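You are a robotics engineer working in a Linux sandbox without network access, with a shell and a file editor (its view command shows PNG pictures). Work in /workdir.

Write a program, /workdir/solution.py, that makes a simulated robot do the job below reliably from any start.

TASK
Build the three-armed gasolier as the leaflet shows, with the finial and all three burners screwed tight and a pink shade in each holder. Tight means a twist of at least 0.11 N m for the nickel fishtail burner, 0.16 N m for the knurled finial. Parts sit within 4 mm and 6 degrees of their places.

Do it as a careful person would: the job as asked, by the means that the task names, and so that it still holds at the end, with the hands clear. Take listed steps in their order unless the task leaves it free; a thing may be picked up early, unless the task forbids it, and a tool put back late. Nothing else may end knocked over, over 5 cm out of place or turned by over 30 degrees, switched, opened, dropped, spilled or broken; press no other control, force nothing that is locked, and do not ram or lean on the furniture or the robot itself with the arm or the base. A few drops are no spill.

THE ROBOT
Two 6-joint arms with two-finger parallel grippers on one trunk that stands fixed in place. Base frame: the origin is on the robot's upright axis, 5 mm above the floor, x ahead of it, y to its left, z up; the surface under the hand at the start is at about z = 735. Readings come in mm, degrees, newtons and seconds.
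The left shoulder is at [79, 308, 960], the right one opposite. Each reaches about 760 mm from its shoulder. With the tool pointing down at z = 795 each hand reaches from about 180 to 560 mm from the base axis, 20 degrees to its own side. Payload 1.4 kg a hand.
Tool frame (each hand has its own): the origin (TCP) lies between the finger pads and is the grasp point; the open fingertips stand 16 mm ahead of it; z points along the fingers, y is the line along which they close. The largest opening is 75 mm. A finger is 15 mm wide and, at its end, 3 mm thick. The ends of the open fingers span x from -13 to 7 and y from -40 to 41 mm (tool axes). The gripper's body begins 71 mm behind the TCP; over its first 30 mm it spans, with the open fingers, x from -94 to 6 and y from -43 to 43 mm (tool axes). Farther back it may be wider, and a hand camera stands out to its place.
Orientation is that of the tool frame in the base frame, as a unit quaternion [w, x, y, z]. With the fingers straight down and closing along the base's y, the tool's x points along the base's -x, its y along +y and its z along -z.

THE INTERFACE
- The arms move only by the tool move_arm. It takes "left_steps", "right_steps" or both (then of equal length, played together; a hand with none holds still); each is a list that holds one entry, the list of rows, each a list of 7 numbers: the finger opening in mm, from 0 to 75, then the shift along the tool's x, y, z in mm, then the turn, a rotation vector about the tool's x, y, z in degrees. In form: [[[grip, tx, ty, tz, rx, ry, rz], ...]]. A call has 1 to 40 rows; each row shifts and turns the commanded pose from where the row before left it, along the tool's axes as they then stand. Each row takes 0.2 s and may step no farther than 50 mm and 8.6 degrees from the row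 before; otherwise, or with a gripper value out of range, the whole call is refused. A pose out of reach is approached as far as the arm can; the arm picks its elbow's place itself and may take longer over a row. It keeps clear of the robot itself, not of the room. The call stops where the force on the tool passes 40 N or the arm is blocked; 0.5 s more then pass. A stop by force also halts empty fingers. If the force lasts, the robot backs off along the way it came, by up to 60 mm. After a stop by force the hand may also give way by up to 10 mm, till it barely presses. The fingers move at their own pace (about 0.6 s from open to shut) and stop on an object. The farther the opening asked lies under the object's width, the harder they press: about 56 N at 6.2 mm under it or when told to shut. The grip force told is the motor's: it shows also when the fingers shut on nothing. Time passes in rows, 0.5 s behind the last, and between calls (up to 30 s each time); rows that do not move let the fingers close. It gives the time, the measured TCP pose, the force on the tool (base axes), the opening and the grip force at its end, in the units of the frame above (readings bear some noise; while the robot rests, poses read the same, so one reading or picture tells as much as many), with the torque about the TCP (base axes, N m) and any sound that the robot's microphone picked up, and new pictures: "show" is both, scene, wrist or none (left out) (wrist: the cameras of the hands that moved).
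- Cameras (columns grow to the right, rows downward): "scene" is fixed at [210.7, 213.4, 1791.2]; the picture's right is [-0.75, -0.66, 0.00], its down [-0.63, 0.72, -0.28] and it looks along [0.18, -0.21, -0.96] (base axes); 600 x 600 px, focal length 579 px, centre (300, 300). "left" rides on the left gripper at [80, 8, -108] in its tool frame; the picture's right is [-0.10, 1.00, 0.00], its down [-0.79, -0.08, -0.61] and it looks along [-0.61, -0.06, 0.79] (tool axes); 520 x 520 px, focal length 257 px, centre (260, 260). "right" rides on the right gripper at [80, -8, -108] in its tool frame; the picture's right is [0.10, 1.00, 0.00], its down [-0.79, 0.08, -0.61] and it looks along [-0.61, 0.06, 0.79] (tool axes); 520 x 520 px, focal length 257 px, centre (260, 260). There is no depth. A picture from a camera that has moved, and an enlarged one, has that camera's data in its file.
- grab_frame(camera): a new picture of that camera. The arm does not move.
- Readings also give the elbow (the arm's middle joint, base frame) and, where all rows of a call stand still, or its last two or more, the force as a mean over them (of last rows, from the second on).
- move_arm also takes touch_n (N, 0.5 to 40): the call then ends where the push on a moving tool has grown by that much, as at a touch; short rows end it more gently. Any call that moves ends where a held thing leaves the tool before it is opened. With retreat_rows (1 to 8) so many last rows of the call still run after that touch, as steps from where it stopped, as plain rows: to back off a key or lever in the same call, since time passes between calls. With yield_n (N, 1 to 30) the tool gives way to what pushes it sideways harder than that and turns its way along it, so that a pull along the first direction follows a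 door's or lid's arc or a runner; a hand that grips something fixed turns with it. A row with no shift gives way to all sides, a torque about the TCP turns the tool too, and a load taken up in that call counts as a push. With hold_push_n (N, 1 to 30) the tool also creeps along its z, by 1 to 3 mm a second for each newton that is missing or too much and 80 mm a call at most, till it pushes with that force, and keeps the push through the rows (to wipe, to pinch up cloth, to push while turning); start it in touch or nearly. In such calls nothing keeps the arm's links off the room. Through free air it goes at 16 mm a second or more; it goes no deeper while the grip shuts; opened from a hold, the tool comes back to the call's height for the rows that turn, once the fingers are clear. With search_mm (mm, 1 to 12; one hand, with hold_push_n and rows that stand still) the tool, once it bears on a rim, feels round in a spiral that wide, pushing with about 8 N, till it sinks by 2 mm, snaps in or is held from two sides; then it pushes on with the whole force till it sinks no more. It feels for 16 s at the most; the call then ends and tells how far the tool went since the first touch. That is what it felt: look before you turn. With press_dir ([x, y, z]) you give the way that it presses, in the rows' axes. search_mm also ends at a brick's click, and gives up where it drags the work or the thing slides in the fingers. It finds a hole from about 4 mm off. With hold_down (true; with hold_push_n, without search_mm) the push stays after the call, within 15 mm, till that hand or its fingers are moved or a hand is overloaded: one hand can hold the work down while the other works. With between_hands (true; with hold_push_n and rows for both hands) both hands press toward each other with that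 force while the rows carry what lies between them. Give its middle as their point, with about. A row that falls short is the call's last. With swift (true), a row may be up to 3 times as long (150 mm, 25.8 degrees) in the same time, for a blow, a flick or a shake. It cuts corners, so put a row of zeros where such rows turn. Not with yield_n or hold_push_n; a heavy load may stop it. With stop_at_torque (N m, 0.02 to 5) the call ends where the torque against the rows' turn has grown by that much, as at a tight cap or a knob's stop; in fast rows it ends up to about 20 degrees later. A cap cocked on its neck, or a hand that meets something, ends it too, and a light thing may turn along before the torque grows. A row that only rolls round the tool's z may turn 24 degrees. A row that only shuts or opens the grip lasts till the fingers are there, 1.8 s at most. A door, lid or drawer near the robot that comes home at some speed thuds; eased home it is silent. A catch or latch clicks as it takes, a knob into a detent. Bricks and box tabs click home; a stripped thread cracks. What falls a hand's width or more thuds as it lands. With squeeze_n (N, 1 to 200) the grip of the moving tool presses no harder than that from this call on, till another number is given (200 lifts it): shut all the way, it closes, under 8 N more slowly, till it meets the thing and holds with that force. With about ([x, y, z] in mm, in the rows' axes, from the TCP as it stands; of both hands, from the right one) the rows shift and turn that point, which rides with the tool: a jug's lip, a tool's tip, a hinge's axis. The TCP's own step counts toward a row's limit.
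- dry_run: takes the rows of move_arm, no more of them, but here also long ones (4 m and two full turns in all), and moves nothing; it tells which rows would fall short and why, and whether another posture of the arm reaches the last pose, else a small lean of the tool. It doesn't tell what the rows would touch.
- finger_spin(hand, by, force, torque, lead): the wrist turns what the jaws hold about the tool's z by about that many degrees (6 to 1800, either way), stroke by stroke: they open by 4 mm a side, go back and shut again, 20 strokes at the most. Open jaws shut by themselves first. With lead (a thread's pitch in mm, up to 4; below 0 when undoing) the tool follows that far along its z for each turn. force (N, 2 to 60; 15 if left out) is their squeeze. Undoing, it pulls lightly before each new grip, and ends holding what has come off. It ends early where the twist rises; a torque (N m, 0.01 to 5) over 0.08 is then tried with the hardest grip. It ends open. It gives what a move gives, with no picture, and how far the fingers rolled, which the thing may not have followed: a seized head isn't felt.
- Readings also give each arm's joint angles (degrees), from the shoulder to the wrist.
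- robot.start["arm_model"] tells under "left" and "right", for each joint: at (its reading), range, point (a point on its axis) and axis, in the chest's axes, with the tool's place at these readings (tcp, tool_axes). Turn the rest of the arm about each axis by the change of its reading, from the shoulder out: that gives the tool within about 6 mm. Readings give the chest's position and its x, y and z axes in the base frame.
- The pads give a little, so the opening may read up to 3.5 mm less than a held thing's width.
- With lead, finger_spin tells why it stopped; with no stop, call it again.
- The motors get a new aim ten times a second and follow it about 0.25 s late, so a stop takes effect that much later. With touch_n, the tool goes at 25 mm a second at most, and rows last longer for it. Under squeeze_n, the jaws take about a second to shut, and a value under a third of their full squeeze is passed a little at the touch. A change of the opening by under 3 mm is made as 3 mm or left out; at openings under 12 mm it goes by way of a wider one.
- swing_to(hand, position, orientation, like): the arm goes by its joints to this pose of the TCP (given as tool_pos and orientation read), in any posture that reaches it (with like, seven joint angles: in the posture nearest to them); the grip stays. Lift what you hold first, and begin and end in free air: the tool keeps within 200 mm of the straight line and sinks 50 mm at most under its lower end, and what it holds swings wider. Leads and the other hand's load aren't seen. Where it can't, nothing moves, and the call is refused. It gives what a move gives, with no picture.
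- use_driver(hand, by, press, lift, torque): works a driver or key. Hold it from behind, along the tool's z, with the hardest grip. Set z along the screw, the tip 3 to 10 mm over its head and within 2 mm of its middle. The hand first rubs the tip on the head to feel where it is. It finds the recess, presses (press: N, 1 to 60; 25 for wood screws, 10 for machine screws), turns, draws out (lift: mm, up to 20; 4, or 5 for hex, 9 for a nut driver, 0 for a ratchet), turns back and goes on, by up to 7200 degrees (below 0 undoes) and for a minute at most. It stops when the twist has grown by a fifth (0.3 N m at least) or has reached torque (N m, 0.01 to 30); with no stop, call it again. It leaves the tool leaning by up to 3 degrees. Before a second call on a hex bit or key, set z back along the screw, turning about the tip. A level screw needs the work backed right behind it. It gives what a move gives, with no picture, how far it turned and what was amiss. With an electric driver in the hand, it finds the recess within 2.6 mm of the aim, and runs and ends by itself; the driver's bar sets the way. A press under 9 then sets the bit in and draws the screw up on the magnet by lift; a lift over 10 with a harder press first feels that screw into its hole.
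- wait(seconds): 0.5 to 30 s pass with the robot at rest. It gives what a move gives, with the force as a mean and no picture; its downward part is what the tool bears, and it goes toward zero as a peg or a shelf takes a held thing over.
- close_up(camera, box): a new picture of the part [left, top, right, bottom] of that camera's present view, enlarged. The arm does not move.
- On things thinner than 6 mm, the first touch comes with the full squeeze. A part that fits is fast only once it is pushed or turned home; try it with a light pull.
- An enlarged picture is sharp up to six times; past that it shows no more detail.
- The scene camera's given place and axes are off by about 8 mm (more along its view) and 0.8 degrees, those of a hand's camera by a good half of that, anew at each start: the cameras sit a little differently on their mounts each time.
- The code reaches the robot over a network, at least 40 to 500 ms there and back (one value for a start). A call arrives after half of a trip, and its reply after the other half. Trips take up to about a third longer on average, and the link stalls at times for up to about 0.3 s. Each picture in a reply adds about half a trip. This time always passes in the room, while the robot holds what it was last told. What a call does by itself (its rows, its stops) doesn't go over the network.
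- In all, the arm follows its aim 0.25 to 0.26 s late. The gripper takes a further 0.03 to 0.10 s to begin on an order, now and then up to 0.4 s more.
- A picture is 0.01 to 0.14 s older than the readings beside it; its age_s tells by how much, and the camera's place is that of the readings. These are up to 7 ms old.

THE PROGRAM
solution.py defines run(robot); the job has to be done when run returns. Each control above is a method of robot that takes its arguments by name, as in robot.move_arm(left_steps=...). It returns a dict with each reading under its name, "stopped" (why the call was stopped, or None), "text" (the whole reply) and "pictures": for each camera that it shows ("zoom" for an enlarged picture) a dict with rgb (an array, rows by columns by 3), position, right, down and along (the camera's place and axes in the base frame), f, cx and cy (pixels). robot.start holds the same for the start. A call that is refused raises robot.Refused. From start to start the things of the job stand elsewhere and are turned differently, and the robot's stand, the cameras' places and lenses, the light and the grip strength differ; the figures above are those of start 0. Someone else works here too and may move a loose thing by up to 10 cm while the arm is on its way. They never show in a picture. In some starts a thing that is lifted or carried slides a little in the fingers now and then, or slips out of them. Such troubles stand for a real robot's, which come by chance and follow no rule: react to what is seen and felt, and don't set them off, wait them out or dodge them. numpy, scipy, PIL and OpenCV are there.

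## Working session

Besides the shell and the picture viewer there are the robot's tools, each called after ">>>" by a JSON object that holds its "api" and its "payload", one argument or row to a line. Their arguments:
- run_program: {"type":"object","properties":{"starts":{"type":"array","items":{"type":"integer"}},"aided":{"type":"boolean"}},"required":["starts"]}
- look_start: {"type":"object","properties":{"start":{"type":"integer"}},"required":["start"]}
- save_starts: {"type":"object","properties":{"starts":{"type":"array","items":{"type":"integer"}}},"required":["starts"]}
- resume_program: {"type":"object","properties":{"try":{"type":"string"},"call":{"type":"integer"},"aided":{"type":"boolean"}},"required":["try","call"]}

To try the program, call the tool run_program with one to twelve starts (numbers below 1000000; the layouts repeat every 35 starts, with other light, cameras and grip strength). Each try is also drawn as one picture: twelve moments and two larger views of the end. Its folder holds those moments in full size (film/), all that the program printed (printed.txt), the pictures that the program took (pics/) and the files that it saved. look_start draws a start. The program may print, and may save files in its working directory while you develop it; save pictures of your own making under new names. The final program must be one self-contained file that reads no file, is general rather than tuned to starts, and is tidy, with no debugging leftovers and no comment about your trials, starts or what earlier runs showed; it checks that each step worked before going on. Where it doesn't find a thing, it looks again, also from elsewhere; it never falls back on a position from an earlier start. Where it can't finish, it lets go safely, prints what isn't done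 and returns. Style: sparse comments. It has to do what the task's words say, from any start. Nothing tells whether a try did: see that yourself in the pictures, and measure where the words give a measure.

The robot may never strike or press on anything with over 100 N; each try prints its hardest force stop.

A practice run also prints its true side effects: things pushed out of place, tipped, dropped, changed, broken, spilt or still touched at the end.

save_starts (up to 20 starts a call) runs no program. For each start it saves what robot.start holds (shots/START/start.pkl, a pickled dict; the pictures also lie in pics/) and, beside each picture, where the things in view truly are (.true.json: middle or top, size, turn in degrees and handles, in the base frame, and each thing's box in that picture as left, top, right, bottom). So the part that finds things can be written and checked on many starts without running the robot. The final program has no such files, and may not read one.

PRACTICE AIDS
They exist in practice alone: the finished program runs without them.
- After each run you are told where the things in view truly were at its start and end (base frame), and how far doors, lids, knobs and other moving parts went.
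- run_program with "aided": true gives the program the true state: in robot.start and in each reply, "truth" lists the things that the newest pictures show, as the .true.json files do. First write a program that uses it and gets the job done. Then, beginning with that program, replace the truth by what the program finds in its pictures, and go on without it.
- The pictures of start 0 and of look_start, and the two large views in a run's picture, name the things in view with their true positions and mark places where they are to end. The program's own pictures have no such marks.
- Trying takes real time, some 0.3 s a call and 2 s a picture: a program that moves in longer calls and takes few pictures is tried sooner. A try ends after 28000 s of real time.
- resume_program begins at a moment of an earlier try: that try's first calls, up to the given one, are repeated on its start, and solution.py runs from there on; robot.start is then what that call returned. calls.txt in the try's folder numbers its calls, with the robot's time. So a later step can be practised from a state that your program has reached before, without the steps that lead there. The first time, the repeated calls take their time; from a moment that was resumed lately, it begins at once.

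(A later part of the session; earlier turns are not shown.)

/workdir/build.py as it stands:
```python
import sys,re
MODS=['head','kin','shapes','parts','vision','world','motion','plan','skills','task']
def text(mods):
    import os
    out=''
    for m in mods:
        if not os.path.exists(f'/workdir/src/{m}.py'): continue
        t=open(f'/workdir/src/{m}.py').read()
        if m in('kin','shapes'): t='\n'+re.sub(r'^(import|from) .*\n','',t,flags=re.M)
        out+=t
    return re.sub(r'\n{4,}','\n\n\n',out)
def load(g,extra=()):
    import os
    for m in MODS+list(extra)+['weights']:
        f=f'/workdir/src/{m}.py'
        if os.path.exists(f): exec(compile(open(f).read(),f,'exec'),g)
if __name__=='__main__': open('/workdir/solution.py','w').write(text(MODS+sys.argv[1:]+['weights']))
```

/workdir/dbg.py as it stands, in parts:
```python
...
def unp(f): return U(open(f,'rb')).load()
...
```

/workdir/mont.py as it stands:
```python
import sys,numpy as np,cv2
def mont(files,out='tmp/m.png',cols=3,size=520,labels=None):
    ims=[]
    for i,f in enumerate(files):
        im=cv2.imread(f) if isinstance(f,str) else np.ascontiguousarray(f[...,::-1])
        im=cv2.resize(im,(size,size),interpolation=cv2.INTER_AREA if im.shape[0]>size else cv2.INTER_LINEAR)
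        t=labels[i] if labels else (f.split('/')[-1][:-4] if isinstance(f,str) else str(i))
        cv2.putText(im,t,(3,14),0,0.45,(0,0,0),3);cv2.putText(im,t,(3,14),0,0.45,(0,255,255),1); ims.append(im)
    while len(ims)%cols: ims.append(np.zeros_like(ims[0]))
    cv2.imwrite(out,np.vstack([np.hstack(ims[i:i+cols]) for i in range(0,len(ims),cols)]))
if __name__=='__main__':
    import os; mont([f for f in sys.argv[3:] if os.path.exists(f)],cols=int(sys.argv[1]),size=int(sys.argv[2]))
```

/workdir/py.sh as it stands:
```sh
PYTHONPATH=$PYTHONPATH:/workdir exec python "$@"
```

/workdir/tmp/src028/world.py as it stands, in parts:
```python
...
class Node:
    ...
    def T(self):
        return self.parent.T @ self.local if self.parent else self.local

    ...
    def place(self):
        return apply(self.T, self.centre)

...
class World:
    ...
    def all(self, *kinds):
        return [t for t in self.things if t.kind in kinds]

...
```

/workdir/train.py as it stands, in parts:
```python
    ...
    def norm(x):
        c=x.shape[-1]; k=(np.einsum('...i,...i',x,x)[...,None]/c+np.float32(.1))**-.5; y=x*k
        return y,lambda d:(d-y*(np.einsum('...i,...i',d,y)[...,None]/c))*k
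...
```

View /workdir/tmp/m.png

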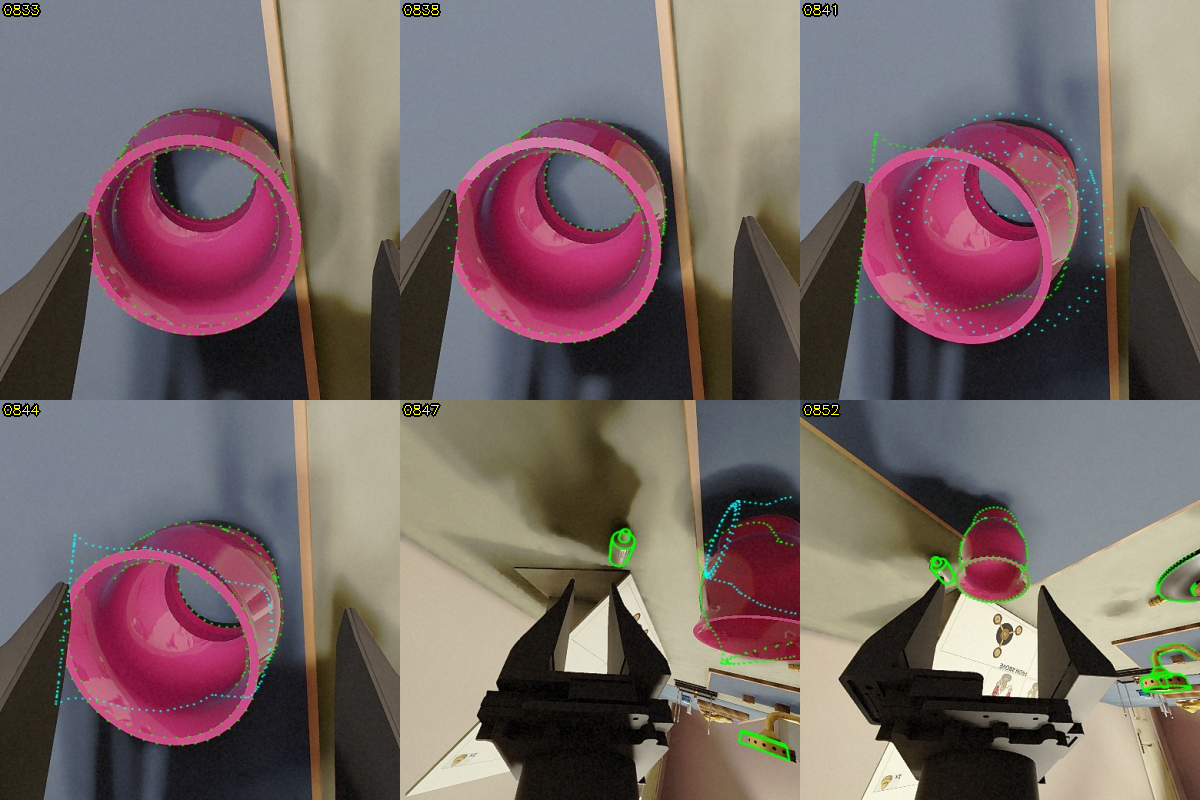

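```bash
cd /workdir && cat src/world.py | sed -n 1,330p
```

```text
# ---- One Kalman filter holds the errors of the arms and cameras together with the poses of all things.

JOINT_OFFSET, JOINT_OFFSET_SD = (0, 0.35, 0.1, 0.6, 0, 0), (0.3, 0.5, 0.5, 3, 1.8, 2.4)
JOINT_FLEX = np.array([0, 0.045, 0, 0.43, 0.76, 0])  # degrees to the N m
JOINT_LASH = np.array([0.15, 0.04, 0.01, 0.015, 0.05, 0.045])
JOINT_WANDER = np.array([0.09, 0.06, 0.06, 0.12, 0.12, 0.12])
STAND_SHIFT = np.array([1, 1, 0, 0, 0, 1.5])
SLIDE = np.array([4.5, 0.8, 4.5, 3.5, 8, 3.5])
BOARDS = ('board', 'rack')
FIXTURES = BOARDS + ('leaflet',)
ROUND = ('cover', 'finial', 'holder', 'burner', 'shade')
SCREWED = ('finial', 'burner')
AREAS = {'stand': 10000, 'arm': 1300, 'holder': 1700, 'cover': 2100, 'burner': 520, 'finial': 520, 'shade': 3600}
EVERY_WAY = [rot([0, 0, 137.5 * i]) @ rot([0, np.degrees(np.arccos(z)), 0]) for i, z in enumerate(np.linspace(1, -1, 90))]

Fit = namedtuple('Fit', 'T weight rest edges share')
NO_FIT = Fit(None, None, None, 0.0, 0.0)


def about(centre, step):
    """A shift, and a turn about centre."""
    R = rot(step[3:])
    return pose(R, centre - R @ centre + step[:3])


def step_to(centre, T):
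    return np.r_[apply(T, centre) - centre, rotvec(T[:3, :3])]


def twists(points, axes):
    return np.hstack([np.radians(np.cross(points, axes)), axes]).T


class Node:
    """A frame that rides on its parent. Its errors are counted in its own axes, about its centre."""

    def __init__(self, local, parent=None, centre=(0, 0, 0)):
        self.local, self.parent, self.centre = local, parent, np.array(centre, float)

    @property
    def T(self):
        return self.parent.T @ self.local if self.parent else self.local

    @property
    def place(self):
        return apply(self.T, self.centre)

    def twists(self):
        R = self.T[:3, :3]
        return np.hstack([np.vstack([R, 0 * R]), twists(self.place, R.T)])

    def correct(self, step):
        self.local = self.local @ about(self.centre, step)


class Thing(Node):
    belief = best_scale = match = 0.0

    def __init__(self, kind, local, parent=None):
        super().__init__(local, parent, SHAPES[kind].middle * [kind == 'arm', 0, 1])
        self.kind, self.shape = kind, SHAPES[kind]
        self.seen = self.missed = -1
        self.searches, self.settled = 0, False

    @property
    def keyed(self):
        return self.kind not in ROUND

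    @property
    def held(self):
        return isinstance(self.parent, Hand)

    def sliding(self):
        J = np.linalg.solve(self.twists(), Node(self.parent.T, centre=(0, 0, 9)).twists()) * SLIDE
        return J @ J.T

    def nearest(self, T):
        """Of the poses in which this thing looks the same as at T, the one nearest to its present pose."""
        if self.kind in ROUND:
            return pose(turning(self.T[:3, 2], T[:3, 2]) @ self.T[:3, :3], T[:3, 3])
        turns = SOCKETS if self.kind == 'stand' else SOCKETS[:1]
        return max((T @ pose(S[:3, :3]) for S in turns), key=lambda A: A[:3, 0] @ self.T[:3, 0])


class Hand(Node):
    """The true tool frame, from the motors' readings and the errors of the joints."""

    def __init__(self, name):
        foot = np.array([60, 300 * SIDE[name], 960])
        super().__init__(None, Node(about(foot, np.array([0, 0, 0, 0, -0.86, 0])), centre=foot))
        self.name, self.q, self.width, self.weight = name, None, 75.0, 0.0
        self.offset, self.wander, self.lash = np.array(JOINT_OFFSET, float), np.zeros(6), np.zeros(6)

    def error(self, q):
        points, axes, T = arm_frames(self.name, q)
        masses = [(1.2, points[1:3].mean(0), 1), (1.0, points[2:4].mean(0), 2), (0.45, points[4], 3),
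                  (0.9, apply(T, [-44, 0, -90]), 5), (self.weight / 9.81, T[:3, 3], 5)]
        torque = sum(kg * 9.81e-3 * (np.cross(UP, at - points) * axes).sum(1) * (np.arange(6) <= last)
                     for kg, at, last in masses)
        return self.offset + self.wander + JOINT_FLEX * torque

    def correct(self, step):
        self.offset, self.wander = self.offset + step[:6], self.wander + step[6:]
        self.joints = self.q + self.error(self.q) + self.lash
        self.points, self.axes, self.local = arm_frames(self.name, self.joints)

    def twists(self):
        base = self.parent.T
        return np.tile(twists(apply(base, self.points), self.axes @ base[:3, :3].T), 2)

    def solve(self, T):
        return joints_for(self.name, inv(self.parent.T) @ T, self.offset)

    def poses(self, joints):
        return self.parent.T @ arm_frames(self.name, joints)[2]

    def solids(self, T=None, width=None):
        T, width = self.T if T is None else T, self.width if width is None else width
        return [(PALMS[self.name], T)] + [(FINGERS[s], T @ pose(None, (0, s * width / 2, 0))) for s in (1, -1)]

    def balls(self, joints=None):
        centres, radii = link_balls(self.name, *((self.points, self.axes) if joints is None
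                                                 else arm_frames(self.name, joints)[:2]))
        return apply(self.parent.T, centres), radii

    def gripper(self, width):
        balls = gripper_balls(self.name)
        return balls[:, :3] + np.outer(balls[:, 4], (0, width / 2, 0)), balls[:, 3]


@lru_cache(None)
def rest_turns(kind):
    """The ways in which a part can lie on a level top."""
    if kind == 'arm':
        return [rot(v) for v in ([0, 3, 0], [0, -28, 0], [80, 0, 0], [-80, 0, 0])]
    tilts = {'stand': [0], 'finial': [0, 90, 113], 'burner': [0, 88], 'shade': [0, 76, 89, 180]}.get(kind, [0, 180])
    return [rot([0, tilt, 0]) for tilt in tilts]


def off_rest(kind, T):
    """By how many degrees a part would tilt to lie on a level top."""
    return min((np.degrees(np.arccos(R[2, 2]) - np.arccos(np.clip(T[2, 2], -1, 1))) for R in rest_turns(kind)), key=abs)


class World:
    fallen = ()

    def __init__(self):
        self.slots, self.P = {}, np.zeros((0, 0))
        self.things, self.cameras, self.hints, self.looks = [], {}, [], 0
        self.hands = {name: Hand(name) for name in HANDS}
        for hand in self.hands.values():
            self.add(hand.parent, (12, 3, 3, 0.2, 0.4, 0.2))
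            self.add(hand, np.r_[JOINT_OFFSET_SD, JOINT_WANDER])
        self.table = self.add(Node(pose(None, (0, 0, 740))), (0, 0, 8, 0, 0, 0))
        self.nipple_votes = np.zeros(3)

    def add(self, node, sd):
        self.slots[node], node.prior = len(self.P) + np.arange(len(sd)), np.array(sd, float)
        self.P = block_diag(self.P, np.diag(np.square(sd)))
        if isinstance(node, Thing):
            self.things.append(node)
        return node

    def remove(self, thing):
        gone = self.slots.pop(thing)
        self.things.remove(thing)
        self.P = np.delete(np.delete(self.P, gone, 0), gone, 1)
        self.slots = {node: at - 6 * (at > gone[0]) for node, at in self.slots.items()}

    def all(self, *kinds):
        return [t for t in self.things if t.kind in kinds]

    def one(self, kind):
        return next(iter(self.all(kind)), None)

    def besides(self, thing):
        return [t for t in self.things if t is not thing]

    def loose(self, *kinds):
        return [t for t in self.all(*(kinds or COUNT)) if t.parent is None and t.kind != 'stand']

    def lacking(self, kind):
        return sum(t.belief >= 1.3 or bool(t.parent) for t in self.all(kind)) < COUNT[kind]

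    def held(self, hand):
        return next((t for t in self.things if t.parent is hand), None)

    def other(self, hand):
        return next(h for h in self.hands.values() if h is not hand)

    @property
    def level(self):
        return self.table.local[2, 3]

    @property
    def room(self):
        """The frame on the table midway between the two boards."""
        a, b = self.one('board').T, self.one('rack').T
        y = unit(np.median([a[:3, 1], b[:3, 1], unit(b[:3, 3] - a[:3, 3]), self.one('leaflet').T[:3, 1]], 0) * (1, 1, 0))
        return pose(np.column_stack([np.cross(y, UP), y, UP]), (a[:3, 3] + b[:3, 3]) / 2)

    def jacobian(self, node, against=None):
        """How the errors move a node against another one, or against the base, in the node's axes."""
        J = np.zeros((6, len(self.P)))
        for link, sign in ((node, 1), (against, -1)):
            while link:
                if link in self.slots:
                    J[:, self.slots[link]] += sign * link.twists()
                link = link.parent
        return np.linalg.solve(node.twists(), J)

    def covariance(self, node, against=None):
        J = self.jacobian(node, against)
        return J @ self.P @ J.T

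    def update(self, H, misses, noise, gate=np.inf):
        S = H @ self.P @ H.T + noise
        if misses @ np.linalg.solve(S, misses) > gate:
            return False
        gain = np.linalg.solve(S, H @ self.P).T
        self.P -= gain @ S @ gain.T
        self.P, step = (self.P + self.P.T) / 2, gain @ misses
        for node, at in self.slots.items():
            node.correct(step[at])
        return True

    def loosen(self, node, sd, frame=None):
        """The node may have moved by so much along and about its own axes, or those of another frame."""
        J = np.eye(6) if frame is None else np.linalg.solve(node.twists(), Node(frame).twists())
        self.P[np.ix_(self.slots[node], self.slots[node])] += J @ np.diag(np.square(sd)) @ J.T

    def jolt(self, size):
        """A touch may have shifted the stand, and the arms in their sockets."""
        stand = self.one('stand')
        self.loosen(stand, size * STAND_SHIFT)
        for arm in self.all('arm'):
            if arm.parent is stand:
                self.loosen(arm, (0, 0, 0.1, 0.2, 0.3, 0.6), arm.T)

    def slide(self, part, size):
        """A held part may have slid between the fingers."""
        self.P[np.ix_(self.slots[part], self.slots[part])] += size ** 2 * part.sliding()

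    def doubt(self, node, share):
        """Gives up some of what was learnt about a camera and its arm."""
        while node:
            at = self.slots[node]
            self.P[at, at] += (share * node.prior) ** 2
            node = node.parent

    def put(self, thing, parent, local, sd):
        """Forgets where a thing was."""
        at = self.slots[thing]
        self.P[at] = self.P[:, at] = 0
        self.P[at, at] = np.square(sd)
        thing.parent, thing.local, thing.settled = parent, local, False

    def attach(self, thing, parent):
        A = np.eye(len(self.P))
        A[self.slots[thing]] = self.jacobian(thing, parent)
        self.P = A @ self.P @ A.T
        thing.local, thing.parent, thing.settled = inv(parent.T) @ thing.T if parent else thing.T, parent, False

    def read(self, reply):
        for name, hand in self.hands.items():
            q = np.delete(reply[name + '_joint angles'], 2)
            points, axes, T = arm_frames(name, q)
            J = twists(points - T[:3, 3], axes)[:3]
            q = q + J.T @ np.linalg.solve(J @ J.T + 4 * np.eye(3), reply[name + '_tool_pos'] - T[:3, 3])
            if hand.q is not None:
                hand.lash = np.clip(hand.lash - (q - hand.q), -JOINT_LASH, JOINT_LASH)
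                self.stir(hand, np.abs(q - hand.q))
            hand.q, hand.width = q, reply[name + '_width']
            hand.correct(np.zeros(12))

    def stir(self, hand, moved):
        """A move leaves the joints a little differently than they read."""
        kept, at = np.exp(-moved.max() / 25 - np.clip(moved - 0.05, 0, 0.25)), self.slots[hand][6:]
        self.P[at] *= kept[:, None]
        self.P[:, at] *= kept
        self.P[at, at] += (1 - kept ** 2) * JOINT_WANDER ** 2
        hand.wander = hand.wander * kept

    def view(self, name, data):
        if name not in self.cameras:
            axes = Rotation.from_matrix(np.column_stack([data[k] for k in ('right', 'down', 'along')]))
            T, hand = pose(axes.as_matrix(), data['position']), self.hands.get(name)
            if hand:
                T = inv(arm_frames(name, hand.q)[2]) @ T
            self.cameras[name] = self.add(Node(T, hand), (3, 3, 4.5, 0.3, 0.3, 0.3) if hand else (6, 6, 10, 0.6, 0.6, 0.6))
        self.looks += 1
        return View(self, self.cameras[name], Picture(data['rgb'], data['f'], (data['cx'] - 0.5, data['cy'] - 0.5)))

    def in_sight(self, eye, points, things, hands=None):
        """Whether nothing of these things and of the robot lies between each point and the eye."""
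        length, way = np.linalg.norm(eye - points, axis=1) - 25, unit(eye - points)
        clear, solids = np.ones(len(points), bool), [(PLATE, np.eye(4))]
        solids += [(t.shape, raised(t.T, -3) if t.kind in BOARDS else t.T) for t in things]
        for hand in self.hands.values() if hands is None else hands:
            solids += hand.solids()
            centres, radii = hand.balls()
            reach = np.clip(way @ (eye - centres).T, 0, length[:, None])
            clear &= (np.linalg.norm(eye - way[:, None] * reach[..., None] - centres, axis=2) > radii).all(1)
        for shape, T in solids:
            near = clear & (np.linalg.norm(np.cross(way, apply(T, shape.middle) - eye), axis=1) < shape.radius)
            if near.any():
                clear[near] = np.isinf(shape.hit(apply(inv(T), points[near]), way[near] @ T[:3, :3], length[near]))
        return clear

    def ground(self, points, margin=0.0):
        """The height of the table or board under each point, with the boards taken wider by margin."""
        height = np.full(points.shape[:-1], self.level)
        for board in self.all(*BOARDS):
            x = np.abs(apply(inv(board.T), points)[..., :2])
            height[(x < board.shape.high[:2] + margin).all(-1)] = self.level + BOARD_TOP
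        return height

    def uphill(self, point, radius):
        """The way up onto a board whose edge is near a point; zero on level ground."""
        ring = spins(30)[:, :3, 0]
        return (self.ground(point + radius * ring) @ ring).round()

    def leans(self, kind, T):
        """Whether a part at this pose would touch some other thing."""
        corners = apply(T, SHAPES[kind].corners)
        solids = [(t.shape, t.T) for t in self.all('nipple', *COUNT) if np.linalg.norm(t.place - corners.mean(0)) > 15 or t.kind != kind]
        return any(shape.distance(apply(inv(at), corners)).min() < 5 for shape, at in solids + [(RACK_SOCKETS, self.one('rack').T)])
```

```bash
cd /workdir && cat src/world.py | sed -n 331,748p
```

```text
    def supported(self, kind, T):
        """Whether a part at this pose would neither float, nor topple, nor lie in the table."""
        corners = apply(T, SHAPES[kind].corners)
        gap, step = (corners[:, 2] - self.ground(corners)).min(), self.ground(corners, 4).max() - self.ground(corners, -4).min()
        steady = kind == 'arm' or abs(off_rest(kind, T)) < 14 + 2 * step
        return gap > -20 and (gap < 16 and steady or self.leans(kind, T))

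    def rest_on(self, thing, height, sd):
        """Its lowest point lies so high above the table."""
        T = thing.T
        low = thing.shape.corners[(thing.shape.corners @ T[2, :3]).argmin()]
        H = np.r_[T[2, :3], 0, 0, 0] @ self.jacobian(thing, self.table)
        return self.update(H[None], np.array([self.level + height - apply(T, low)[2]]), np.eye(1) * sd ** 2, 16)

    def settle(self, thing):
        """Once a part is seen to lie clear of the boards' edges, it is known to rest level."""
        C, corners = self.covariance(thing, self.table), apply(thing.T, thing.shape.corners)
        low = corners[corners[:, 2] < corners[:, 2].min() + BOARD_TOP + 2]
        height = 0.0 if thing.kind == 'stand' else self.ground(low, 4).max() - self.level
        up = thing.T[2, :3]
        way = unit(np.r_[up[:2] + 1e-9, 0])
        miss = off_rest(thing.kind, thing.T)
        axes = np.array([np.cross(way, UP), way])[:2 if abs(up[2]) > 0.9 else 1]
        if thing.kind != 'stand':
            crowded = any(t.shape.distance(apply(inv(t.T), corners[corners[:, 2] > low[:, 2].min() + 3])).min() < 2
                          for t in self.things if t is not thing)
            if (crowded or self.ground(low, -4).min() - self.level < height or thing.kind == 'arm'
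                    or np.trace(axes @ C[3:, 3:] @ axes.T) > 6 or abs(miss) > 4):
                return
        if self.update(axes @ self.jacobian(thing)[3:], np.r_[miss, 0][:len(axes)],
                       np.eye(len(axes)) * (0.1 if thing.kind == 'stand' else 0.5 if len(axes) > 1 else 1.5) ** 2, 12):
            thing.settled = self.rest_on(thing, height, 0.4)

    def at_work(self, points):
        """Whether points lie over the part of the table where the job's things can be."""
        x, y, _ = apply(inv(self.room), points).T
        return (x > TABLE_EDGE - 35) & (x < 400) & (y > -615) & (y < np.where(x < 95, 580, 430)) & (points[..., 0] < 900)

    def find_boards(self, views):
        """Matches the two parts boards, side by side, against what the views show on the table's plane."""
        grid = np.stack(np.meshgrid(np.arange(-100, 1000, 8), np.arange(-800, 900, 8), self.level + BOARD_TOP), -1)
        grid, shown = grid[:, :, 0], []
        for view in views:
            X, picture = apply(inv(view.camera.T), grid), view.picture
            steep = np.clip(-2 * unit(grid - view.camera.place)[..., 2], 0, 1) ** 2
            shown.append(picture.read(picture.mask('board'), X) * picture.shows(X) * steep)
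        shown, best = np.max(shown, 0).astype('f4'), (0.35, None)
        around = grid[:141, :137] - grid[70, 68]
        for yaw in range(-60, 61, 2):
            x = np.abs(around @ rot([0, 0, yaw]))
            pair = np.clip(np.minimum(145 - x[..., 0], 135 - np.abs(x[..., 1] - BOARDS_APART / 2)) / 16, 0, 1)
            match = cv2.filter2D(shown, -1, pair / pair.sum(), borderType=cv2.BORDER_CONSTANT)
            if match.max() > best[0]:
                best = match.max(), pose(rot([0, 0, yaw]), grid.reshape(-1, 3)[match.argmax()] - BOARD_TOP * UP)
        if best[1] is not None:
            for kind, x, y, sd in (('board', 0, -1, 15), ('rack', 0, 1, 15), ('leaflet', 210, 0, 25)):
                local = inv(self.table.T) @ best[1] @ pose(None, (x, y * BOARDS_APART / 2, 0))
                self.add(Thing(kind, local, self.table), (sd, sd, 0.2, 0.05, 0.05, sd / 5))
        return best[1] is not None


class View:
    """One picture, with the camera that took it."""

    def __init__(self, world, camera, picture):
        self.world, self.camera, self.picture = world, camera, picture

    def depth(self, thing):
        return max(apply(inv(self.camera.T), thing.place)[2], 300 if thing.kind in FIXTURES else 80)

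    def unhidden(self, points, things):
        shown = self.picture.shows(apply(inv(self.camera.T), points))
        shown[shown] = self.world.in_sight(self.camera.place, points[shown], things)
        return shown

    def edges(self, thing, others, most):
        edges = thing.shape.edges(apply(inv(thing.T), self.camera.place))
        edges = edges[self.picture.shows(apply(inv(self.camera.T) @ thing.T, edges[:, :3]))]
        edges = edges[::len(edges) // most + 1]
        return edges[self.unhidden(apply(thing.T, edges[:, :3] + 0.45 * edges[:, 6:9]), others + [thing])]

    def share(self, thing, others):
        """How much of a thing is in view, and how much of that looks like it."""
        points = apply(thing.T, thing.shape.skin(thing.shape.radius / 4))
        points = points[self.unhidden(points, others)]
        if not len(points):
            return 0.0, 0.0
        level = self.picture.at(NET_SCALE * self.depth(thing))
        return (len(points) / len(thing.shape.skin(thing.shape.radius / 4)),
                level.read(level.mask(thing.kind), apply(inv(self.camera.T), points)).mean())

    def worth(self, thing, others):
        return min(self.picture.f / self.depth(thing), 3) * self.share(thing, others)[0] ** 2

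    def align(self, thing, edges, C):
        """Searches among the poses that C allows for the one whose outline suits the picture best."""
        M, depth, rng = inv(self.camera.T) @ thing.T, self.depth(thing), np.random.default_rng(0)
        picture, level = self.picture.at(min(self.picture.f, 2 * depth)), self.picture.at(NET_SCALE * depth)
        _, n, G = picture.project_edges(M, edges)
        lever, outline = edges[:, :3] - thing.centre, edges[:, 9] > 0
        J, stiffness = np.hstack([G, np.radians(np.cross(lever, G))]), np.linalg.inv(C)
        mean, spread = np.zeros(6), 1.7 * C
        for _ in range(9):
            pixels = np.sqrt(((J @ spread) * J).sum(1).mean())
            if pixels < 0.8:
                break
            blur = 1.2 * 2 ** np.clip(np.round(np.log2(pixels / 2.4)), 0, 4)
            steps = mean + rng.normal(size=(200, 6)) @ np.linalg.cholesky(spread).T
            X = apply(M, lever @ rot(-steps[:, 3:]) + thing.centre + steps[:, None, :3])
            score = picture.agreement(picture.pixels(X), n, blur).mean(1) if blur < 6 else 0
            if thing.kind != 'finger':
                mask = cv2.GaussianBlur(level.mask(thing.kind), (0, 0), blur * level.f / picture.f / 4)
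                X = X[:, outline]
                out = np.insert(n[outline], 2, 0, 1) * X[..., 2:] * (blur / picture.f + 2 / level.f)
                score = score + 0.5 * (level.read(mask, X - out) - level.read(mask, X + out)).mean(1)
            best = steps[np.argsort(0.002 * ((steps @ stiffness) * steps).sum(1) - score)[:22]]
            mean, spread = best.mean(0), 0.2 * spread + 0.8 * (best - mean).T @ (best - mean) / len(best)
        return mean

    def fit(self, thing, C, others):
        """Fits a thing's edges to the picture, from where it is thought to be with covariance C."""
        start, depth, C = thing.T, self.depth(thing), C + 0.01 * np.eye(6)
        trial, picture = copy(thing), self.picture.at(min(self.picture.f, 3.2 * depth))
        trial.local, trial.parent = start, None
        edges = self.edges(trial, others, 300)
        if edges[:, 9].sum() < 12:
            return None
        if thing.kind not in FIXTURES:
            trial.correct(self.align(trial, edges, C))
        for reach in (60, 45, 30, 20, 14, 2.2, 1.6, 1.4) if thing.kind in FIXTURES else (4, 3, 2.2, 1.6, 1.4):
            if reach in (30, 4, 2.2):
                edges = self.edges(trial, others, 700)
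            if edges[:, 9].sum() < 12:
                return None
            level = self.picture.at(NET_SCALE * depth) if reach > 4 else picture
            u, n, G = level.project_edges(inv(self.camera.T) @ trial.T, edges)
            if reach > 4:
                misses, sure = level.mask_edges(thing.kind, u, n, reach)
                sure *= edges[:, 9] * (edges[:, 2] < (10 if thing.kind == 'rack' else np.inf)) / (4 + (20 * misses / reach) ** 2)
            else:
                misses, sure = level.nearest_edges(u, n, reach)
            length = np.linalg.norm(np.diff(u, axis=0), axis=1)
            weight = np.sqrt(sure * min(0.5, np.median(length) / 8))
            J = np.hstack([G, np.radians(np.cross(edges[:, :3] - thing.centre, G))]) * weight[:, None]
            T, moved = trial.T, step_to(thing.centre, inv(start) @ trial.T)
            trial.correct(np.linalg.solve(C @ J.T @ J + np.eye(6), C @ J.T @ (weight * misses) - moved))
        Q, L = np.linalg.qr(J)
        return Fit(T, L, Q.T @ (weight * misses), np.average(sure * (np.abs(misses) < 1.2), weights=0.3 + edges[:, 9]),
                   self.share(trial, others)[1] if thing.kind in COUNT else 1.0)

    def noise(self, thing, fit):
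        """The noise of a fit, allowing for faults of the part's model."""
        depth, size = self.depth(thing), min(0.6 * thing.shape.radius, 80)
        way, fault = unit(apply(inv(thing.T), self.camera.place) - thing.centre), 0.1 + 0.15 * depth / self.picture.f
        fault *= 2 if thing.kind not in COUNT else max(1, 30 * depth / self.picture.f / thing.shape.radius)
        floor = fault ** 2 * block_diag(np.eye(3) + np.outer(way, way) * (0.6 * depth / size) ** 2,
                                        np.eye(3) * np.degrees(1 / size) ** 2)
        return (np.eye(6) + fit.weight @ floor @ fit.weight.T) * max(1, 0.36 / max(fit.edges, 0.1)) ** 4

    def use(self, thing, fit, gate=30):
        misses = fit.rest + fit.weight @ step_to(thing.centre, inv(thing.T) @ fit.T)
        H = fit.weight @ self.world.jacobian(thing, self.camera)
        return self.world.update(H, misses, self.noise(thing, fit), gate)

    def rate(self, kind, poses, others, slide):
        """How well the silhouette of each pose covers the net's mask, after sliding it by up to so many mm."""
        shape, eye = SHAPES[kind], inv(self.camera.T)
        middle = apply(eye @ poses[0], shape.middle)
        level, across = self.picture.at(NET_SCALE * middle[2]), turning(UP, unit(middle)).T[:2]
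        square = lambda n: (np.indices((n, n)).reshape(2, -1).T / (n - 1) * 2 - 1) @ across
        grid, slides = middle + 1.1 * shape.radius * square(36 if kind == 'arm' else 22), slide * square(11)
        back = np.linalg.inv(eye @ poses)
        ways, starts = unit(grid) @ back[:, :3, :3].transpose(0, 2, 1), np.repeat(back[:, None, :3, 3], len(grid), 1)
        far = shape.hit(starts.reshape(-1, 3), ways.reshape(-1, 3), np.inf).reshape(len(poses), -1, 1)
        met = np.isfinite(far)
        model = part_coordinates(kind, starts + ways * np.where(met, far, 0)) * met
        X = grid + slides[:, None]
        wide = middle + (1.1 * shape.radius + slide) * square(30)
        free = self.unhidden(apply(self.camera.T, wide), others)[cKDTree(wide).query(X)[1]]
        share = level.read(level.mask(kind), X) * free
        told = np.stack([level.read(cells, X) for cells in level.cells[-2:]], -1)
        gain = 2 * share - 0.9 * free - 0.1 - 0.5 * share * (told ** 2).sum(2)
        score = (met[..., 0] @ gain.T - 0.5 * (model ** 2).sum(2) @ share.T
                 + model.reshape(len(poses), -1) @ (told * share[..., None]).reshape(len(slides), -1).T)
        area = AREAS[kind] / np.sum((grid[1] - grid[0]) ** 2)
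        return score.max(1) / area, slides[score.argmax(1)] @ self.camera.T[:3, :3].T

    def merit(self, kind, fit, others):
        return max(fit.edges, 2 * fit.edges - 0.35) + 0.5 * self.rate(kind, fit.T[None], others, 0)[0][0]

    def resting_poses(self, kind, way):
        shape, eye, world = SHAPES[kind], self.camera.place, self.world
        for R in rest_turns(kind):
            height = R[2] @ shape.middle - (shape.corners @ R[2]).min()
            at = lambda z: eye + way * (z + height - eye[2]) / way[2]
            place = at(world.level if kind == 'stand' else world.ground(at(world.level + 5)[None])[0])
            yaws = range(0, 120, 15) if kind == 'stand' else range(0, 360, 10) if kind == 'arm' else range(0, 360, 20)
            uphill = world.uphill(place, shape.radius) * (kind in ROUND)
            for yaw in yaws[:1 if abs(R[2, 2]) > 0.9999 and kind != 'stand' else None]:
                yield pose(rot([0, 0, yaw]) @ R, place)
                if uphill.any():
                    yield pose(rot(18 * np.cross(unit(uphill), UP)) @ rot([0, 0, yaw]) @ R, at(world.level + 6))

    def search(self, kind, way, others, slide, place=None):
        """The best fit, with its merit, for a part that lies on the table along a ray, or is turned anyhow at a place."""
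        world, lying, found, tried = self.world, place is None, [(0.0, NO_FIT)], []
        poses = list(self.resting_poses(kind, way)) if lying else [pose(R, place) for R in EVERY_WAY]
        poses = np.array(poses) @ pose(None, -SHAPES[kind].middle)
        scores, slides = self.rate(kind, poses, others, slide)
        sharp = self.picture.f > np.linalg.norm(poses[0, :3, 3] - self.camera.place) and scores.max() > 0.2
        for i in np.argsort(-scores):
            T, go_on = pose(None, slides[i]) @ poses[i], sharp and max(fit.edges for _, fit in found) < 0.4
            if scores[i] < max(0.08, (0.6 - 0.3 * go_on) * scores.max()) or len(tried) > 3 + 9 * go_on:
                break
            if kind != 'stand':
                if any(np.abs((T - other)[:3, :3] * [kind == 'arm', 0, 1]).max() < 0.6 - 0.28 * go_on for other in tried):
                    continue
                tried.append(T)
            flat = lying and kind in ROUND and not world.uphill(T[:3, 3], SHAPES[kind].radius).any() and not world.leans(kind, T)
            R, tilt = np.kron(np.eye(2), T[:3, :3]), 1.5 if kind == 'stand' or flat else 9
            C = block_diag(6 * np.eye(3) + 30 * np.outer(way, way) / way[2] ** (2 * lying), np.diag([tilt, tilt, 7]) ** 2)
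            fit = self.fit(Thing(kind, T), R.T @ C @ R, others)
            if fit and fit.share > (0.3 if fit.edges > 0.45 else 0.45) and (not lying or world.supported(kind, fit.T)):
                found.append((self.merit(kind, fit, others), fit))
        return max(found, key=lambda pair: pair[0])

    def adopt(self, thing, fit):
        """Takes a fit as a fresh start for a thing."""
        world, T, parent = self.world, thing.nearest(fit.T), thing.parent
        fit = fit._replace(T=T, weight=fit.weight @ np.kron(np.eye(2), fit.T[:3, :3].T @ T[:3, :3]))
        world.put(thing, parent, inv(parent.T) @ T if parent else T, [7 if parent else 30] * 3 + [10, 10, 10 * thing.keyed])
        self.use(thing, fit, np.inf)
        corners = apply(thing.T, thing.shape.corners)
        under = world.ground(corners) - world.level
        if not parent and corners[:, 2].min() < world.level + 30:
            world.rest_on(thing, (under.min() + under.max()) / 2, 3 + under.std())
        thing.searches, thing.best_scale, thing.match = 1, self.worth(thing, world.besides(thing)), fit.edges
        return True

    def leeway(self, thing):
        turn = 80 / thing.shape.radius
        return self.world.covariance(thing, self.camera) + np.diag([0.7, 0.7, 0.7, turn, turn, turn * thing.keyed]) ** 2

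    def track_fixture(self, thing):
        world, scale = self.world, self.picture.f / self.depth(thing)
        if scale > 0.45 and self.picture.size / scale > 280:
            fit = self.fit(thing, self.leeway(thing) + np.diag([8, 8, 0, 0, 0, 2]) ** 2, world.besides(thing))
            if fit and fit.edges > 0.25 and not self.use(thing, fit, 20) and fit.edges > 0.35:
                world.loosen(thing, (6, 6, 0, 0, 0, 1.5))
                world.doubt(self.camera, 0.05)
                self.use(thing, fit, 60)

    def refit(self, thing, others):
        """Fits a held part that may have slid, or a mounted one that may have been pushed."""
        world, tilt = self.world, min(120 / thing.shape.radius, 4.5)
        J = 3 * world.jacobian(thing)[:, world.slots[world.one('stand')]] * STAND_SHIFT
        wide = thing.sliding() if thing.held else np.diag([2, 2, 2, tilt, tilt, 1.5 * thing.keyed]) ** 2 + J @ J.T
        return self.fit(thing, self.leeway(thing) + wide, others)

    def accept(self, thing, fit, others, trusted):
        """Takes a fit in. One that is at odds with what is known counts only where it is trusted."""
        world, turn = self.world, 160 / thing.shape.radius
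        if self.use(thing, fit, 12):
            return True
        firm = self.fit(thing, world.covariance(thing, self.camera) + np.diag([0.1, 0.1, 0.1, 0, 0, 0]), others)
        if firm and firm.edges > fit.edges - 0.04 and (self.use(thing, firm, 20) or not trusted):
            return True
        if not trusted:
            return False
        if thing.held:
            world.slide(thing, min(1, 0.25 + np.linalg.norm(apply(fit.T, thing.centre) - thing.place) / 4))
        else:
            world.loosen(thing, (2, 2, 2, turn, turn, 3 * thing.keyed))
            if thing.parent:
                world.jolt(2)
        world.doubt(self.camera, 0.03)
        thing.settled = False
        return self.use(thing, fit)

    def track(self, thing):
        """Finds a known thing again. Tells whether it is there; None where the picture cannot say."""
        world, kind, scale = self.world, thing.kind, self.picture.f / self.depth(thing)
        others, way = world.besides(thing), unit(thing.place - self.camera.place)
        shown, share = self.share(thing, others)
        if shown < (0.1 if kind == 'stand' else 0.25) or scale * thing.shape.radius < 11:
            return None
        scale = min(scale, 3) * shown ** (1 if thing.held else 2)
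        fit = self.fit(thing, self.leeway(thing), others)
        if not fit or np.linalg.norm(np.cross(way, apply(fit.T, thing.centre) - thing.place)) > 25:
            fit = NO_FIT
        alike = fit.share > 0.25 if thing.parent else fit.share > 0.45 and world.supported(kind, fit.T)
        if thing.parent and (thing.held or shown > 0.4) and scale > 0.6 and (not alike or fit.edges < 0.4):
            rival = self.refit(thing, others)
            if rival and rival.edges > max(0.4, fit.edges + 0.1):
                fit, alike = rival, True
        fair = shown > 0.4 and scale > min(1.0, 0.7 * thing.best_scale)
        doubted = not alike or fit.edges < 0.3 or thing.searches < 3 or scale > 1.3 * thing.best_scale
        if not thing.parent and fair and shown > 0.6 and doubted and way[2] < -0.2:
            merit, rival = self.search(kind, way, others, 12)
            thing.searches, thing.best_scale = thing.searches + 1, max(thing.best_scale, scale)
            if rival.edges > np.clip(thing.match - 0.08, 0.25, 0.42) and merit > (alike and self.merit(kind, fit, others) + 0.07):
                return self.adopt(thing, rival)
        if kind in ROUND and fair and scale > 1 and fit.edges < 0.36:
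            if thing.held or (kind in SCREWED if thing.parent else world.leans(kind, thing.T)):
                rival = self.search(kind, way, others, 10, thing.place)[1]
                if rival.edges > max(0.47, fit.edges + 0.2):
                    return self.adopt(thing, rival)
        if alike and fit.edges > 0.15 or fit.edges > 0.4:
            if self.accept(thing, fit, others, alike and fit.edges > 0.36 and (thing.held or fair)):
                thing.match = max(fit.edges, thing.match - 0.07) if fair else thing.match
                return True
        thing.match -= 0.1 * fair
        return False if shown > 0.5 and share < 0.3 and not alike else None

    def landing(self, kind, way, things):
        """Where the middle of a part that came along a ray would be stopped by one of these things."""
        eye = self.camera.place
        points = eye + np.outer(np.arange(60, (self.world.level + 10 - eye[2]) / min(way[2], -0.1), 4), way)
        gaps = np.min([t.shape.distance(apply(inv(t.T), points)) for t in things], 0)
        near = np.flatnonzero(gaps < SHAPES[kind].radius / 2)
        return points[near[0]] if len(near) else None

    def discover(self, kind):
        """Explains patches of a kind's mask that no known thing covers, by new or moved parts."""
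        world, eye, R = self.world, self.camera.place, self.camera.T[:3, :3]
        dip = max(0.3, -(R @ self.picture.rays(np.full(2, self.picture.size / 2)))[2])
        level = self.picture.at(NET_SCALE * (eye[2] - world.level) / dip)
        rows, columns = np.nonzero(level.mask(kind) > 0.5)
        ways = level.rays(4.0 * np.column_stack([columns, rows]) + 1.5) @ R.T
        far = (eye[2] - world.level - 12) / np.maximum(-ways[:, 2], 0.01)
        points = eye + ways * far[:, None]
        known = [t for t in world.all('leaflet', 'nipple', *COUNT) if t.parent or t.seen == world.looks]
        anywhere = kind in world.fallen and kind in ROUND and world.lacking(kind)
        covering = [t for t in known if t.kind in (kind, 'leaflet') or not anywhere]
        left = np.zeros(level.mask(kind).shape, np.uint8)
        left[rows, columns] = 2 - (world.in_sight(eye, points + 60 * ways, covering) & world.at_work(points))
        left = ((left == 1) & (cv2.dilate(left, None) == 1)).astype(np.uint8)
        patches = (cv2.connectedComponents(cv2.dilate(left, None))[1] * left)[rows, columns]
        areas = np.bincount(patches, (4 * far / level.f) ** 2 * (ways @ R[:, 2]) ** 3 * (patches > 0), 1)
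        for patch in np.argsort(-areas)[:4]:
            own = patches == patch
            if areas[patch] < 0.3 * AREAS[kind]:
                break
            way = unit(ways[own].mean(0))
            if self.picture.f / far[own].mean() / (way @ R[:, 2]) * SHAPES[kind].radius < 12 or way[2] > -0.2:
                continue
            slide = SHAPES[kind].radius * (0.3 if 0.7 < areas[patch] / AREAS[kind] < 1.4 else 0.6)
            merit, fit = self.search(kind, way, known + world.all('rack'), slide)
            place = self.landing(kind, way, known + world.all(*BOARDS)) if anywhere and fit.edges < 0.45 else None
            if place is not None:
                rival = self.search(kind, way, known, slide, place)
                if rival[1].edges > max(0.42, fit.edges + 0.1) and world.supported(kind, rival[1].T):
                    merit, fit = rival
            if merit > 0.45 and fit.edges > 0.22:
                self.enter(kind, fit, merit)
                return True
            world.hints.append((kind, points[own].mean(0) if place is None else place))
        return False

    def enter(self, kind, fit, merit):
        world, thing = self.world, Thing(kind, fit.T)
        apart = lambda t: np.linalg.norm(t.place - thing.place)
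        unseen = [t for t in world.all(kind) if not t.parent and t.seen < world.looks
                  and (apart(t) < 25 or t.missed > t.seen and apart(t) < 150 or kind == 'stand')]
        worth, thing = self.worth(thing, []), min(unseen, key=apart) if unseen else world.add(thing, np.zeros(6))
        if thing.missed > thing.seen or worth > 0.7 * thing.best_scale:
            self.adopt(thing, fit)
        thing.seen, thing.belief = world.looks, max(merit, thing.belief)
        if kind == 'stand' and not unseen:
            world.things.append(Thing('nipple', np.eye(4), thing))

    def find_nipple(self):
        world, stand = self.world, self.world.one('stand')
        points = apply(stand.T, [72 * S[:3, 0] + 12 * UP for S in SOCKETS])
        level = self.picture.at(NET_SCALE * self.depth(stand))
        share = level.read(level.mask('stand'), apply(inv(self.camera.T), points))
        world.nipple_votes += (share - 0.15) * self.unhidden(points, world.all(*COUNT))
        world.one('nipple').local = pose(SOCKETS[world.nipple_votes.argmax()][:3, :3])

    def find_fingers(self):
        """The fingers' outlines tell how the camera sits on its hand."""
        hand = self.camera.parent
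        for shape, T in hand.solids(np.eye(4))[1:]:
            finger = Node(T, hand, (-10, 0, -10))
            finger.kind, finger.shape = 'finger', shape
            fit = self.fit(finger, self.world.covariance(finger, self.camera), [])
            if fit and fit.edges > 0.35:
                self.use(finger, fit._replace(weight=fit.weight / 4, rest=fit.rest / 4))

    def study(self):
        """Brings the world up to date with this picture."""
        world = self.world
        for thing in sorted(world.all(*FIXTURES), key=lambda t: np.linalg.norm(t.place - self.camera.place)):
            self.track_fixture(thing)
        for kind in COUNT:
            for thing in sorted(world.all(kind), key=self.depth):
                there = self.track(thing)
                if there:
                    thing.seen, thing.belief = world.looks, min(thing.belief + 0.5, 2.0)
                elif there is False:
                    thing.missed, thing.belief = world.looks, thing.belief - 1.1
            if kind == 'stand' and not any(t.seen > t.missed for t in world.all(kind)):
                self.discover(kind)
        for kind in tuple(COUNT)[1:]:
            for _ in range(COUNT[kind] - sum(bool(t.parent) or t.seen == world.looks for t in world.all(kind))):
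                if not self.discover(kind):
                    break
        for thing in world.loose() + world.all('stand'):
            doubled = any(np.linalg.norm(t.place - thing.place) < 14 and (t.seen, t.belief) >= (thing.seen, thing.belief)
                          for t in world.all(*COUNT) if t is not thing)
            surplus = thing.belief < 1.3 and thing.seen < world.looks - 12 and not world.lacking(thing.kind)
            if (thing.belief < 0 or doubled or surplus) and thing.kind != 'stand':
                world.remove(thing)
            elif thing.seen == world.looks and not thing.settled and thing.searches > 1:
                world.settle(thing)
        if world.one('stand') and world.one('stand').seen == world.looks:
            self.find_nipple()
```

```bash
cd /workdir && cat > tmp/a.py <<'EOF'
from dbg import *
import dbg
dbg.log=lambda *a:None
ns=sorted(int(os.path.basename(f)[:4]) for f in glob.glob('runs/028_start221/v/*.pkl'))
last=None
for n in ns:
    if n>836: break
    d=unp(f'runs/028_start221/v/{n:04d}.pkl'); W=d[0]
    for t in W.all('shade'):
        if np.linalg.norm(t.place-(549,-117,781))<60:
            u=[x for x in d[7] if x['name'].endswith('shade') and np.linalg.norm(x['centre']-t.place)<50]
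            key=(t.place.round(0).tolist(),t.searches,t.settled)
            if last is None or np.abs(np.array(key[0])-last[0]).max()>1.5 or key[1:]!=last[1:] or n>828:
                print(n,d[1],t.place,'tilt %.0f'%np.degrees(np.arccos(t.T[2,2])),'m %.2f'%t.match,t.searches,t.settled,'bs %.1f'%t.best_scale,u and (u[0]['centre'],u[0]['tilt']))
                last=key
EOF
sh py.sh tmp/a.py
```

```text
3 scene [ 550.63 -124.57  773.5 ] tilt 1 m 0.62 1 False bs 0.3 ([549.0, -116.0, 785.0], 0)
6 scene [ 559.44 -137.12  772.32] tilt 1 m 0.65 1 False bs 0.3 ([549.0, -116.0, 785.0], 0)
7 scene [ 562.03 -141.91  771.79] tilt 1 m 0.58 2 False bs 1.1 ([549.0, -116.0, 785.0], 0)
8 left [ 563.99 -143.88  771.45] tilt 1 m 0.51 3 False bs 1.2 ([549.0, -116.0, 785.0], 0)
13 right [ 564.19 -144.8   772.78] tilt 1 m 0.51 3 False bs 1.2 ([549.0, -116.0, 785.0], 0)
14 right [ 564.3  -144.65  772.9 ] tilt 1 m 0.41 4 False bs 1.2 ([549.0, -116.0, 785.0], 0)
14 right [ 546.81 -121.02  781.5 ] tilt 1 m 0.37 1 False bs 0.5 ([549.0, -116.0, 785.0], 0)
15 right [ 564.13 -144.65  772.65] tilt 1 m 0.41 4 False bs 1.2 ([549.0, -116.0, 785.0], 0)
15 right [ 546.74 -120.88  781.46] tilt 0 m 0.35 2 False bs 0.5 ([549.0, -116.0, 785.0], 0)
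16 right [ 564.14 -144.39  772.73] tilt 1 m 0.41 4 False bs 1.2 ([549.0, -116.0, 785.0], 0)
16 right [ 546.9  -120.75  781.66] tilt 0 m 0.35 2 False bs 0.5 ([549.0, -116.0, 785.0], 0)
19 right [ 547.08 -120.43  781.46] tilt 0 m 0.35 2 True bs 0.5 ([549.0, -116.0, 785.0], 0)
22 scene [ 547.46 -118.23  782.44] tilt 0 m 0.35 2 True bs 0.5 ([549.0, -116.0, 785.0], 0)
24 right [ 547.16 -118.12  782.54] tilt 0 m 0.52 3 True bs 1.8 ([549.0, -116.0, 785.0], 0)
32 right [ 547.5  -117.17  781.3 ] tilt 0 m 0.52 3 True bs 1.8 ([549.0, -116.0, 785.0], 0)
829 scene [ 549.29 -117.39  780.99] tilt 0 m 0.40 3 True bs 1.8 ([549.0, -116.0, 785.0], 0)
832 right [ 549.26 -117.37  780.99] tilt 0 m 0.40 3 True bs 1.8 ([549.0, -116.0, 785.0], 0)
833 right [ 545.98 -117.52  781.76] tilt 0 m 0.55 3 True bs 1.8 ([549.0, -116.0, 785.0], 0)
834 left [ 545.91 -117.31  782.16] tilt 1 m 0.61 4 True bs 3.0 ([549.0, -116.0, 785.0], 0)
835 scene [ 547.79 -115.44  781.14] tilt 0 m 0.54 4 True bs 3.0 ([549.0, -116.0, 785.0], 0)
```

```bash
cd /workdir && sed -n 1,122p src/parts.py | cut -c1-160 | grep -n -i -A4 "shade\|holder" | head -50; cat src/head.py; grep -n "def raised" -A4 src/*.py
```

```text
7:HOLDER_FLOOR, COVER_TOP, BOARD_TOP, BOARDS_APART = 3.05, 14.9, 9.0, 571.0
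8-SOCKETS = [pose(rot([0, 0, a])) @ pose(None, (SOCKET_OUT, 0, SOCKET_FLOOR)) for a in (0, 120, 240)]
9:COUNT = {'stand': 1, 'arm': 3, 'cover': 1, 'finial': 1, 'holder': 3, 'burner': 3, 'shade': 3}
10-
11-
12-def stand_solids():
13-    solids = [Lathe([0, 0, 62.2, 0, 62, 4.7, 51.1, 12.3, 30, 15, 30.1, 17.8, 16, 22, 11, 25, 15, 30.6, 16.8, 37.5,
--
44:    'holder': Shape([Lathe([5.15, 0, 22, 0, 24.25, 2.6, 25.55, 15.15, 22.8, 15.25, 21.65, 13.4, 21.7, HOLDER_FLOOR,
45:                            4.15, HOLDER_FLOOR])]),
46-    'burner': Shape([Lathe([0, 10, 4.15, 10, 4.25, 1.15, 5.3, 0, 8.55, 0, 9.2, 11.8, 9.9, 16.3, 9.85, 24.8, 9.65, 27,
47-                            4.5, 29.2, 4.05, 35.2, 2.65, 37.05, 0, 37.05], spacing=1.0)]),
48:    'shade': Shape([Lathe([18.6, 0, 19.8, 0, 20.95, 0.9, 21.1, 14.4, 24.95, 20.4, 28.45, 31.9, 28.5, 44.4, 26.15, 55.5,
49-                           26.4, 63.8, 29.05, 68.2, 26.45, 68.2, 24.2, 62.4, 23.55, 54.7, 25.7, 43, 25.7, 32,
50-                           22.5, 20.5, 18.6, 13.9])]),
51-    'board': Shape(board_solids()),
52-    'rack': Shape(board_solids() + RACK_SOCKETS.solids),
"""Builds the three-armed gasolier: arms, hub cover, finial, holders, burners, shades."""
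import base64
import lzma
import struct
from collections import namedtuple
from contextlib import suppress
from copy import copy
from functools import cached_property, lru_cache
from itertools import islice

import cv2
import numpy as np
from numpy.lib.stride_tricks import sliding_window_view
from scipy.linalg import block_diag
from scipy.optimize import differential_evolution
from scipy.spatial import ConvexHull, cKDTree
from scipy.spatial.distance import cdist
from scipy.spatial.transform import Rotation
from scipy.special import softmax

src/kin.py:45:def raised(T, by, way=UP):
src/kin.py-46-    return pose(None, by * way) @ T
src/kin.py-47-
src/kin.py-48-
src/kin.py-49-def spins(step):
```

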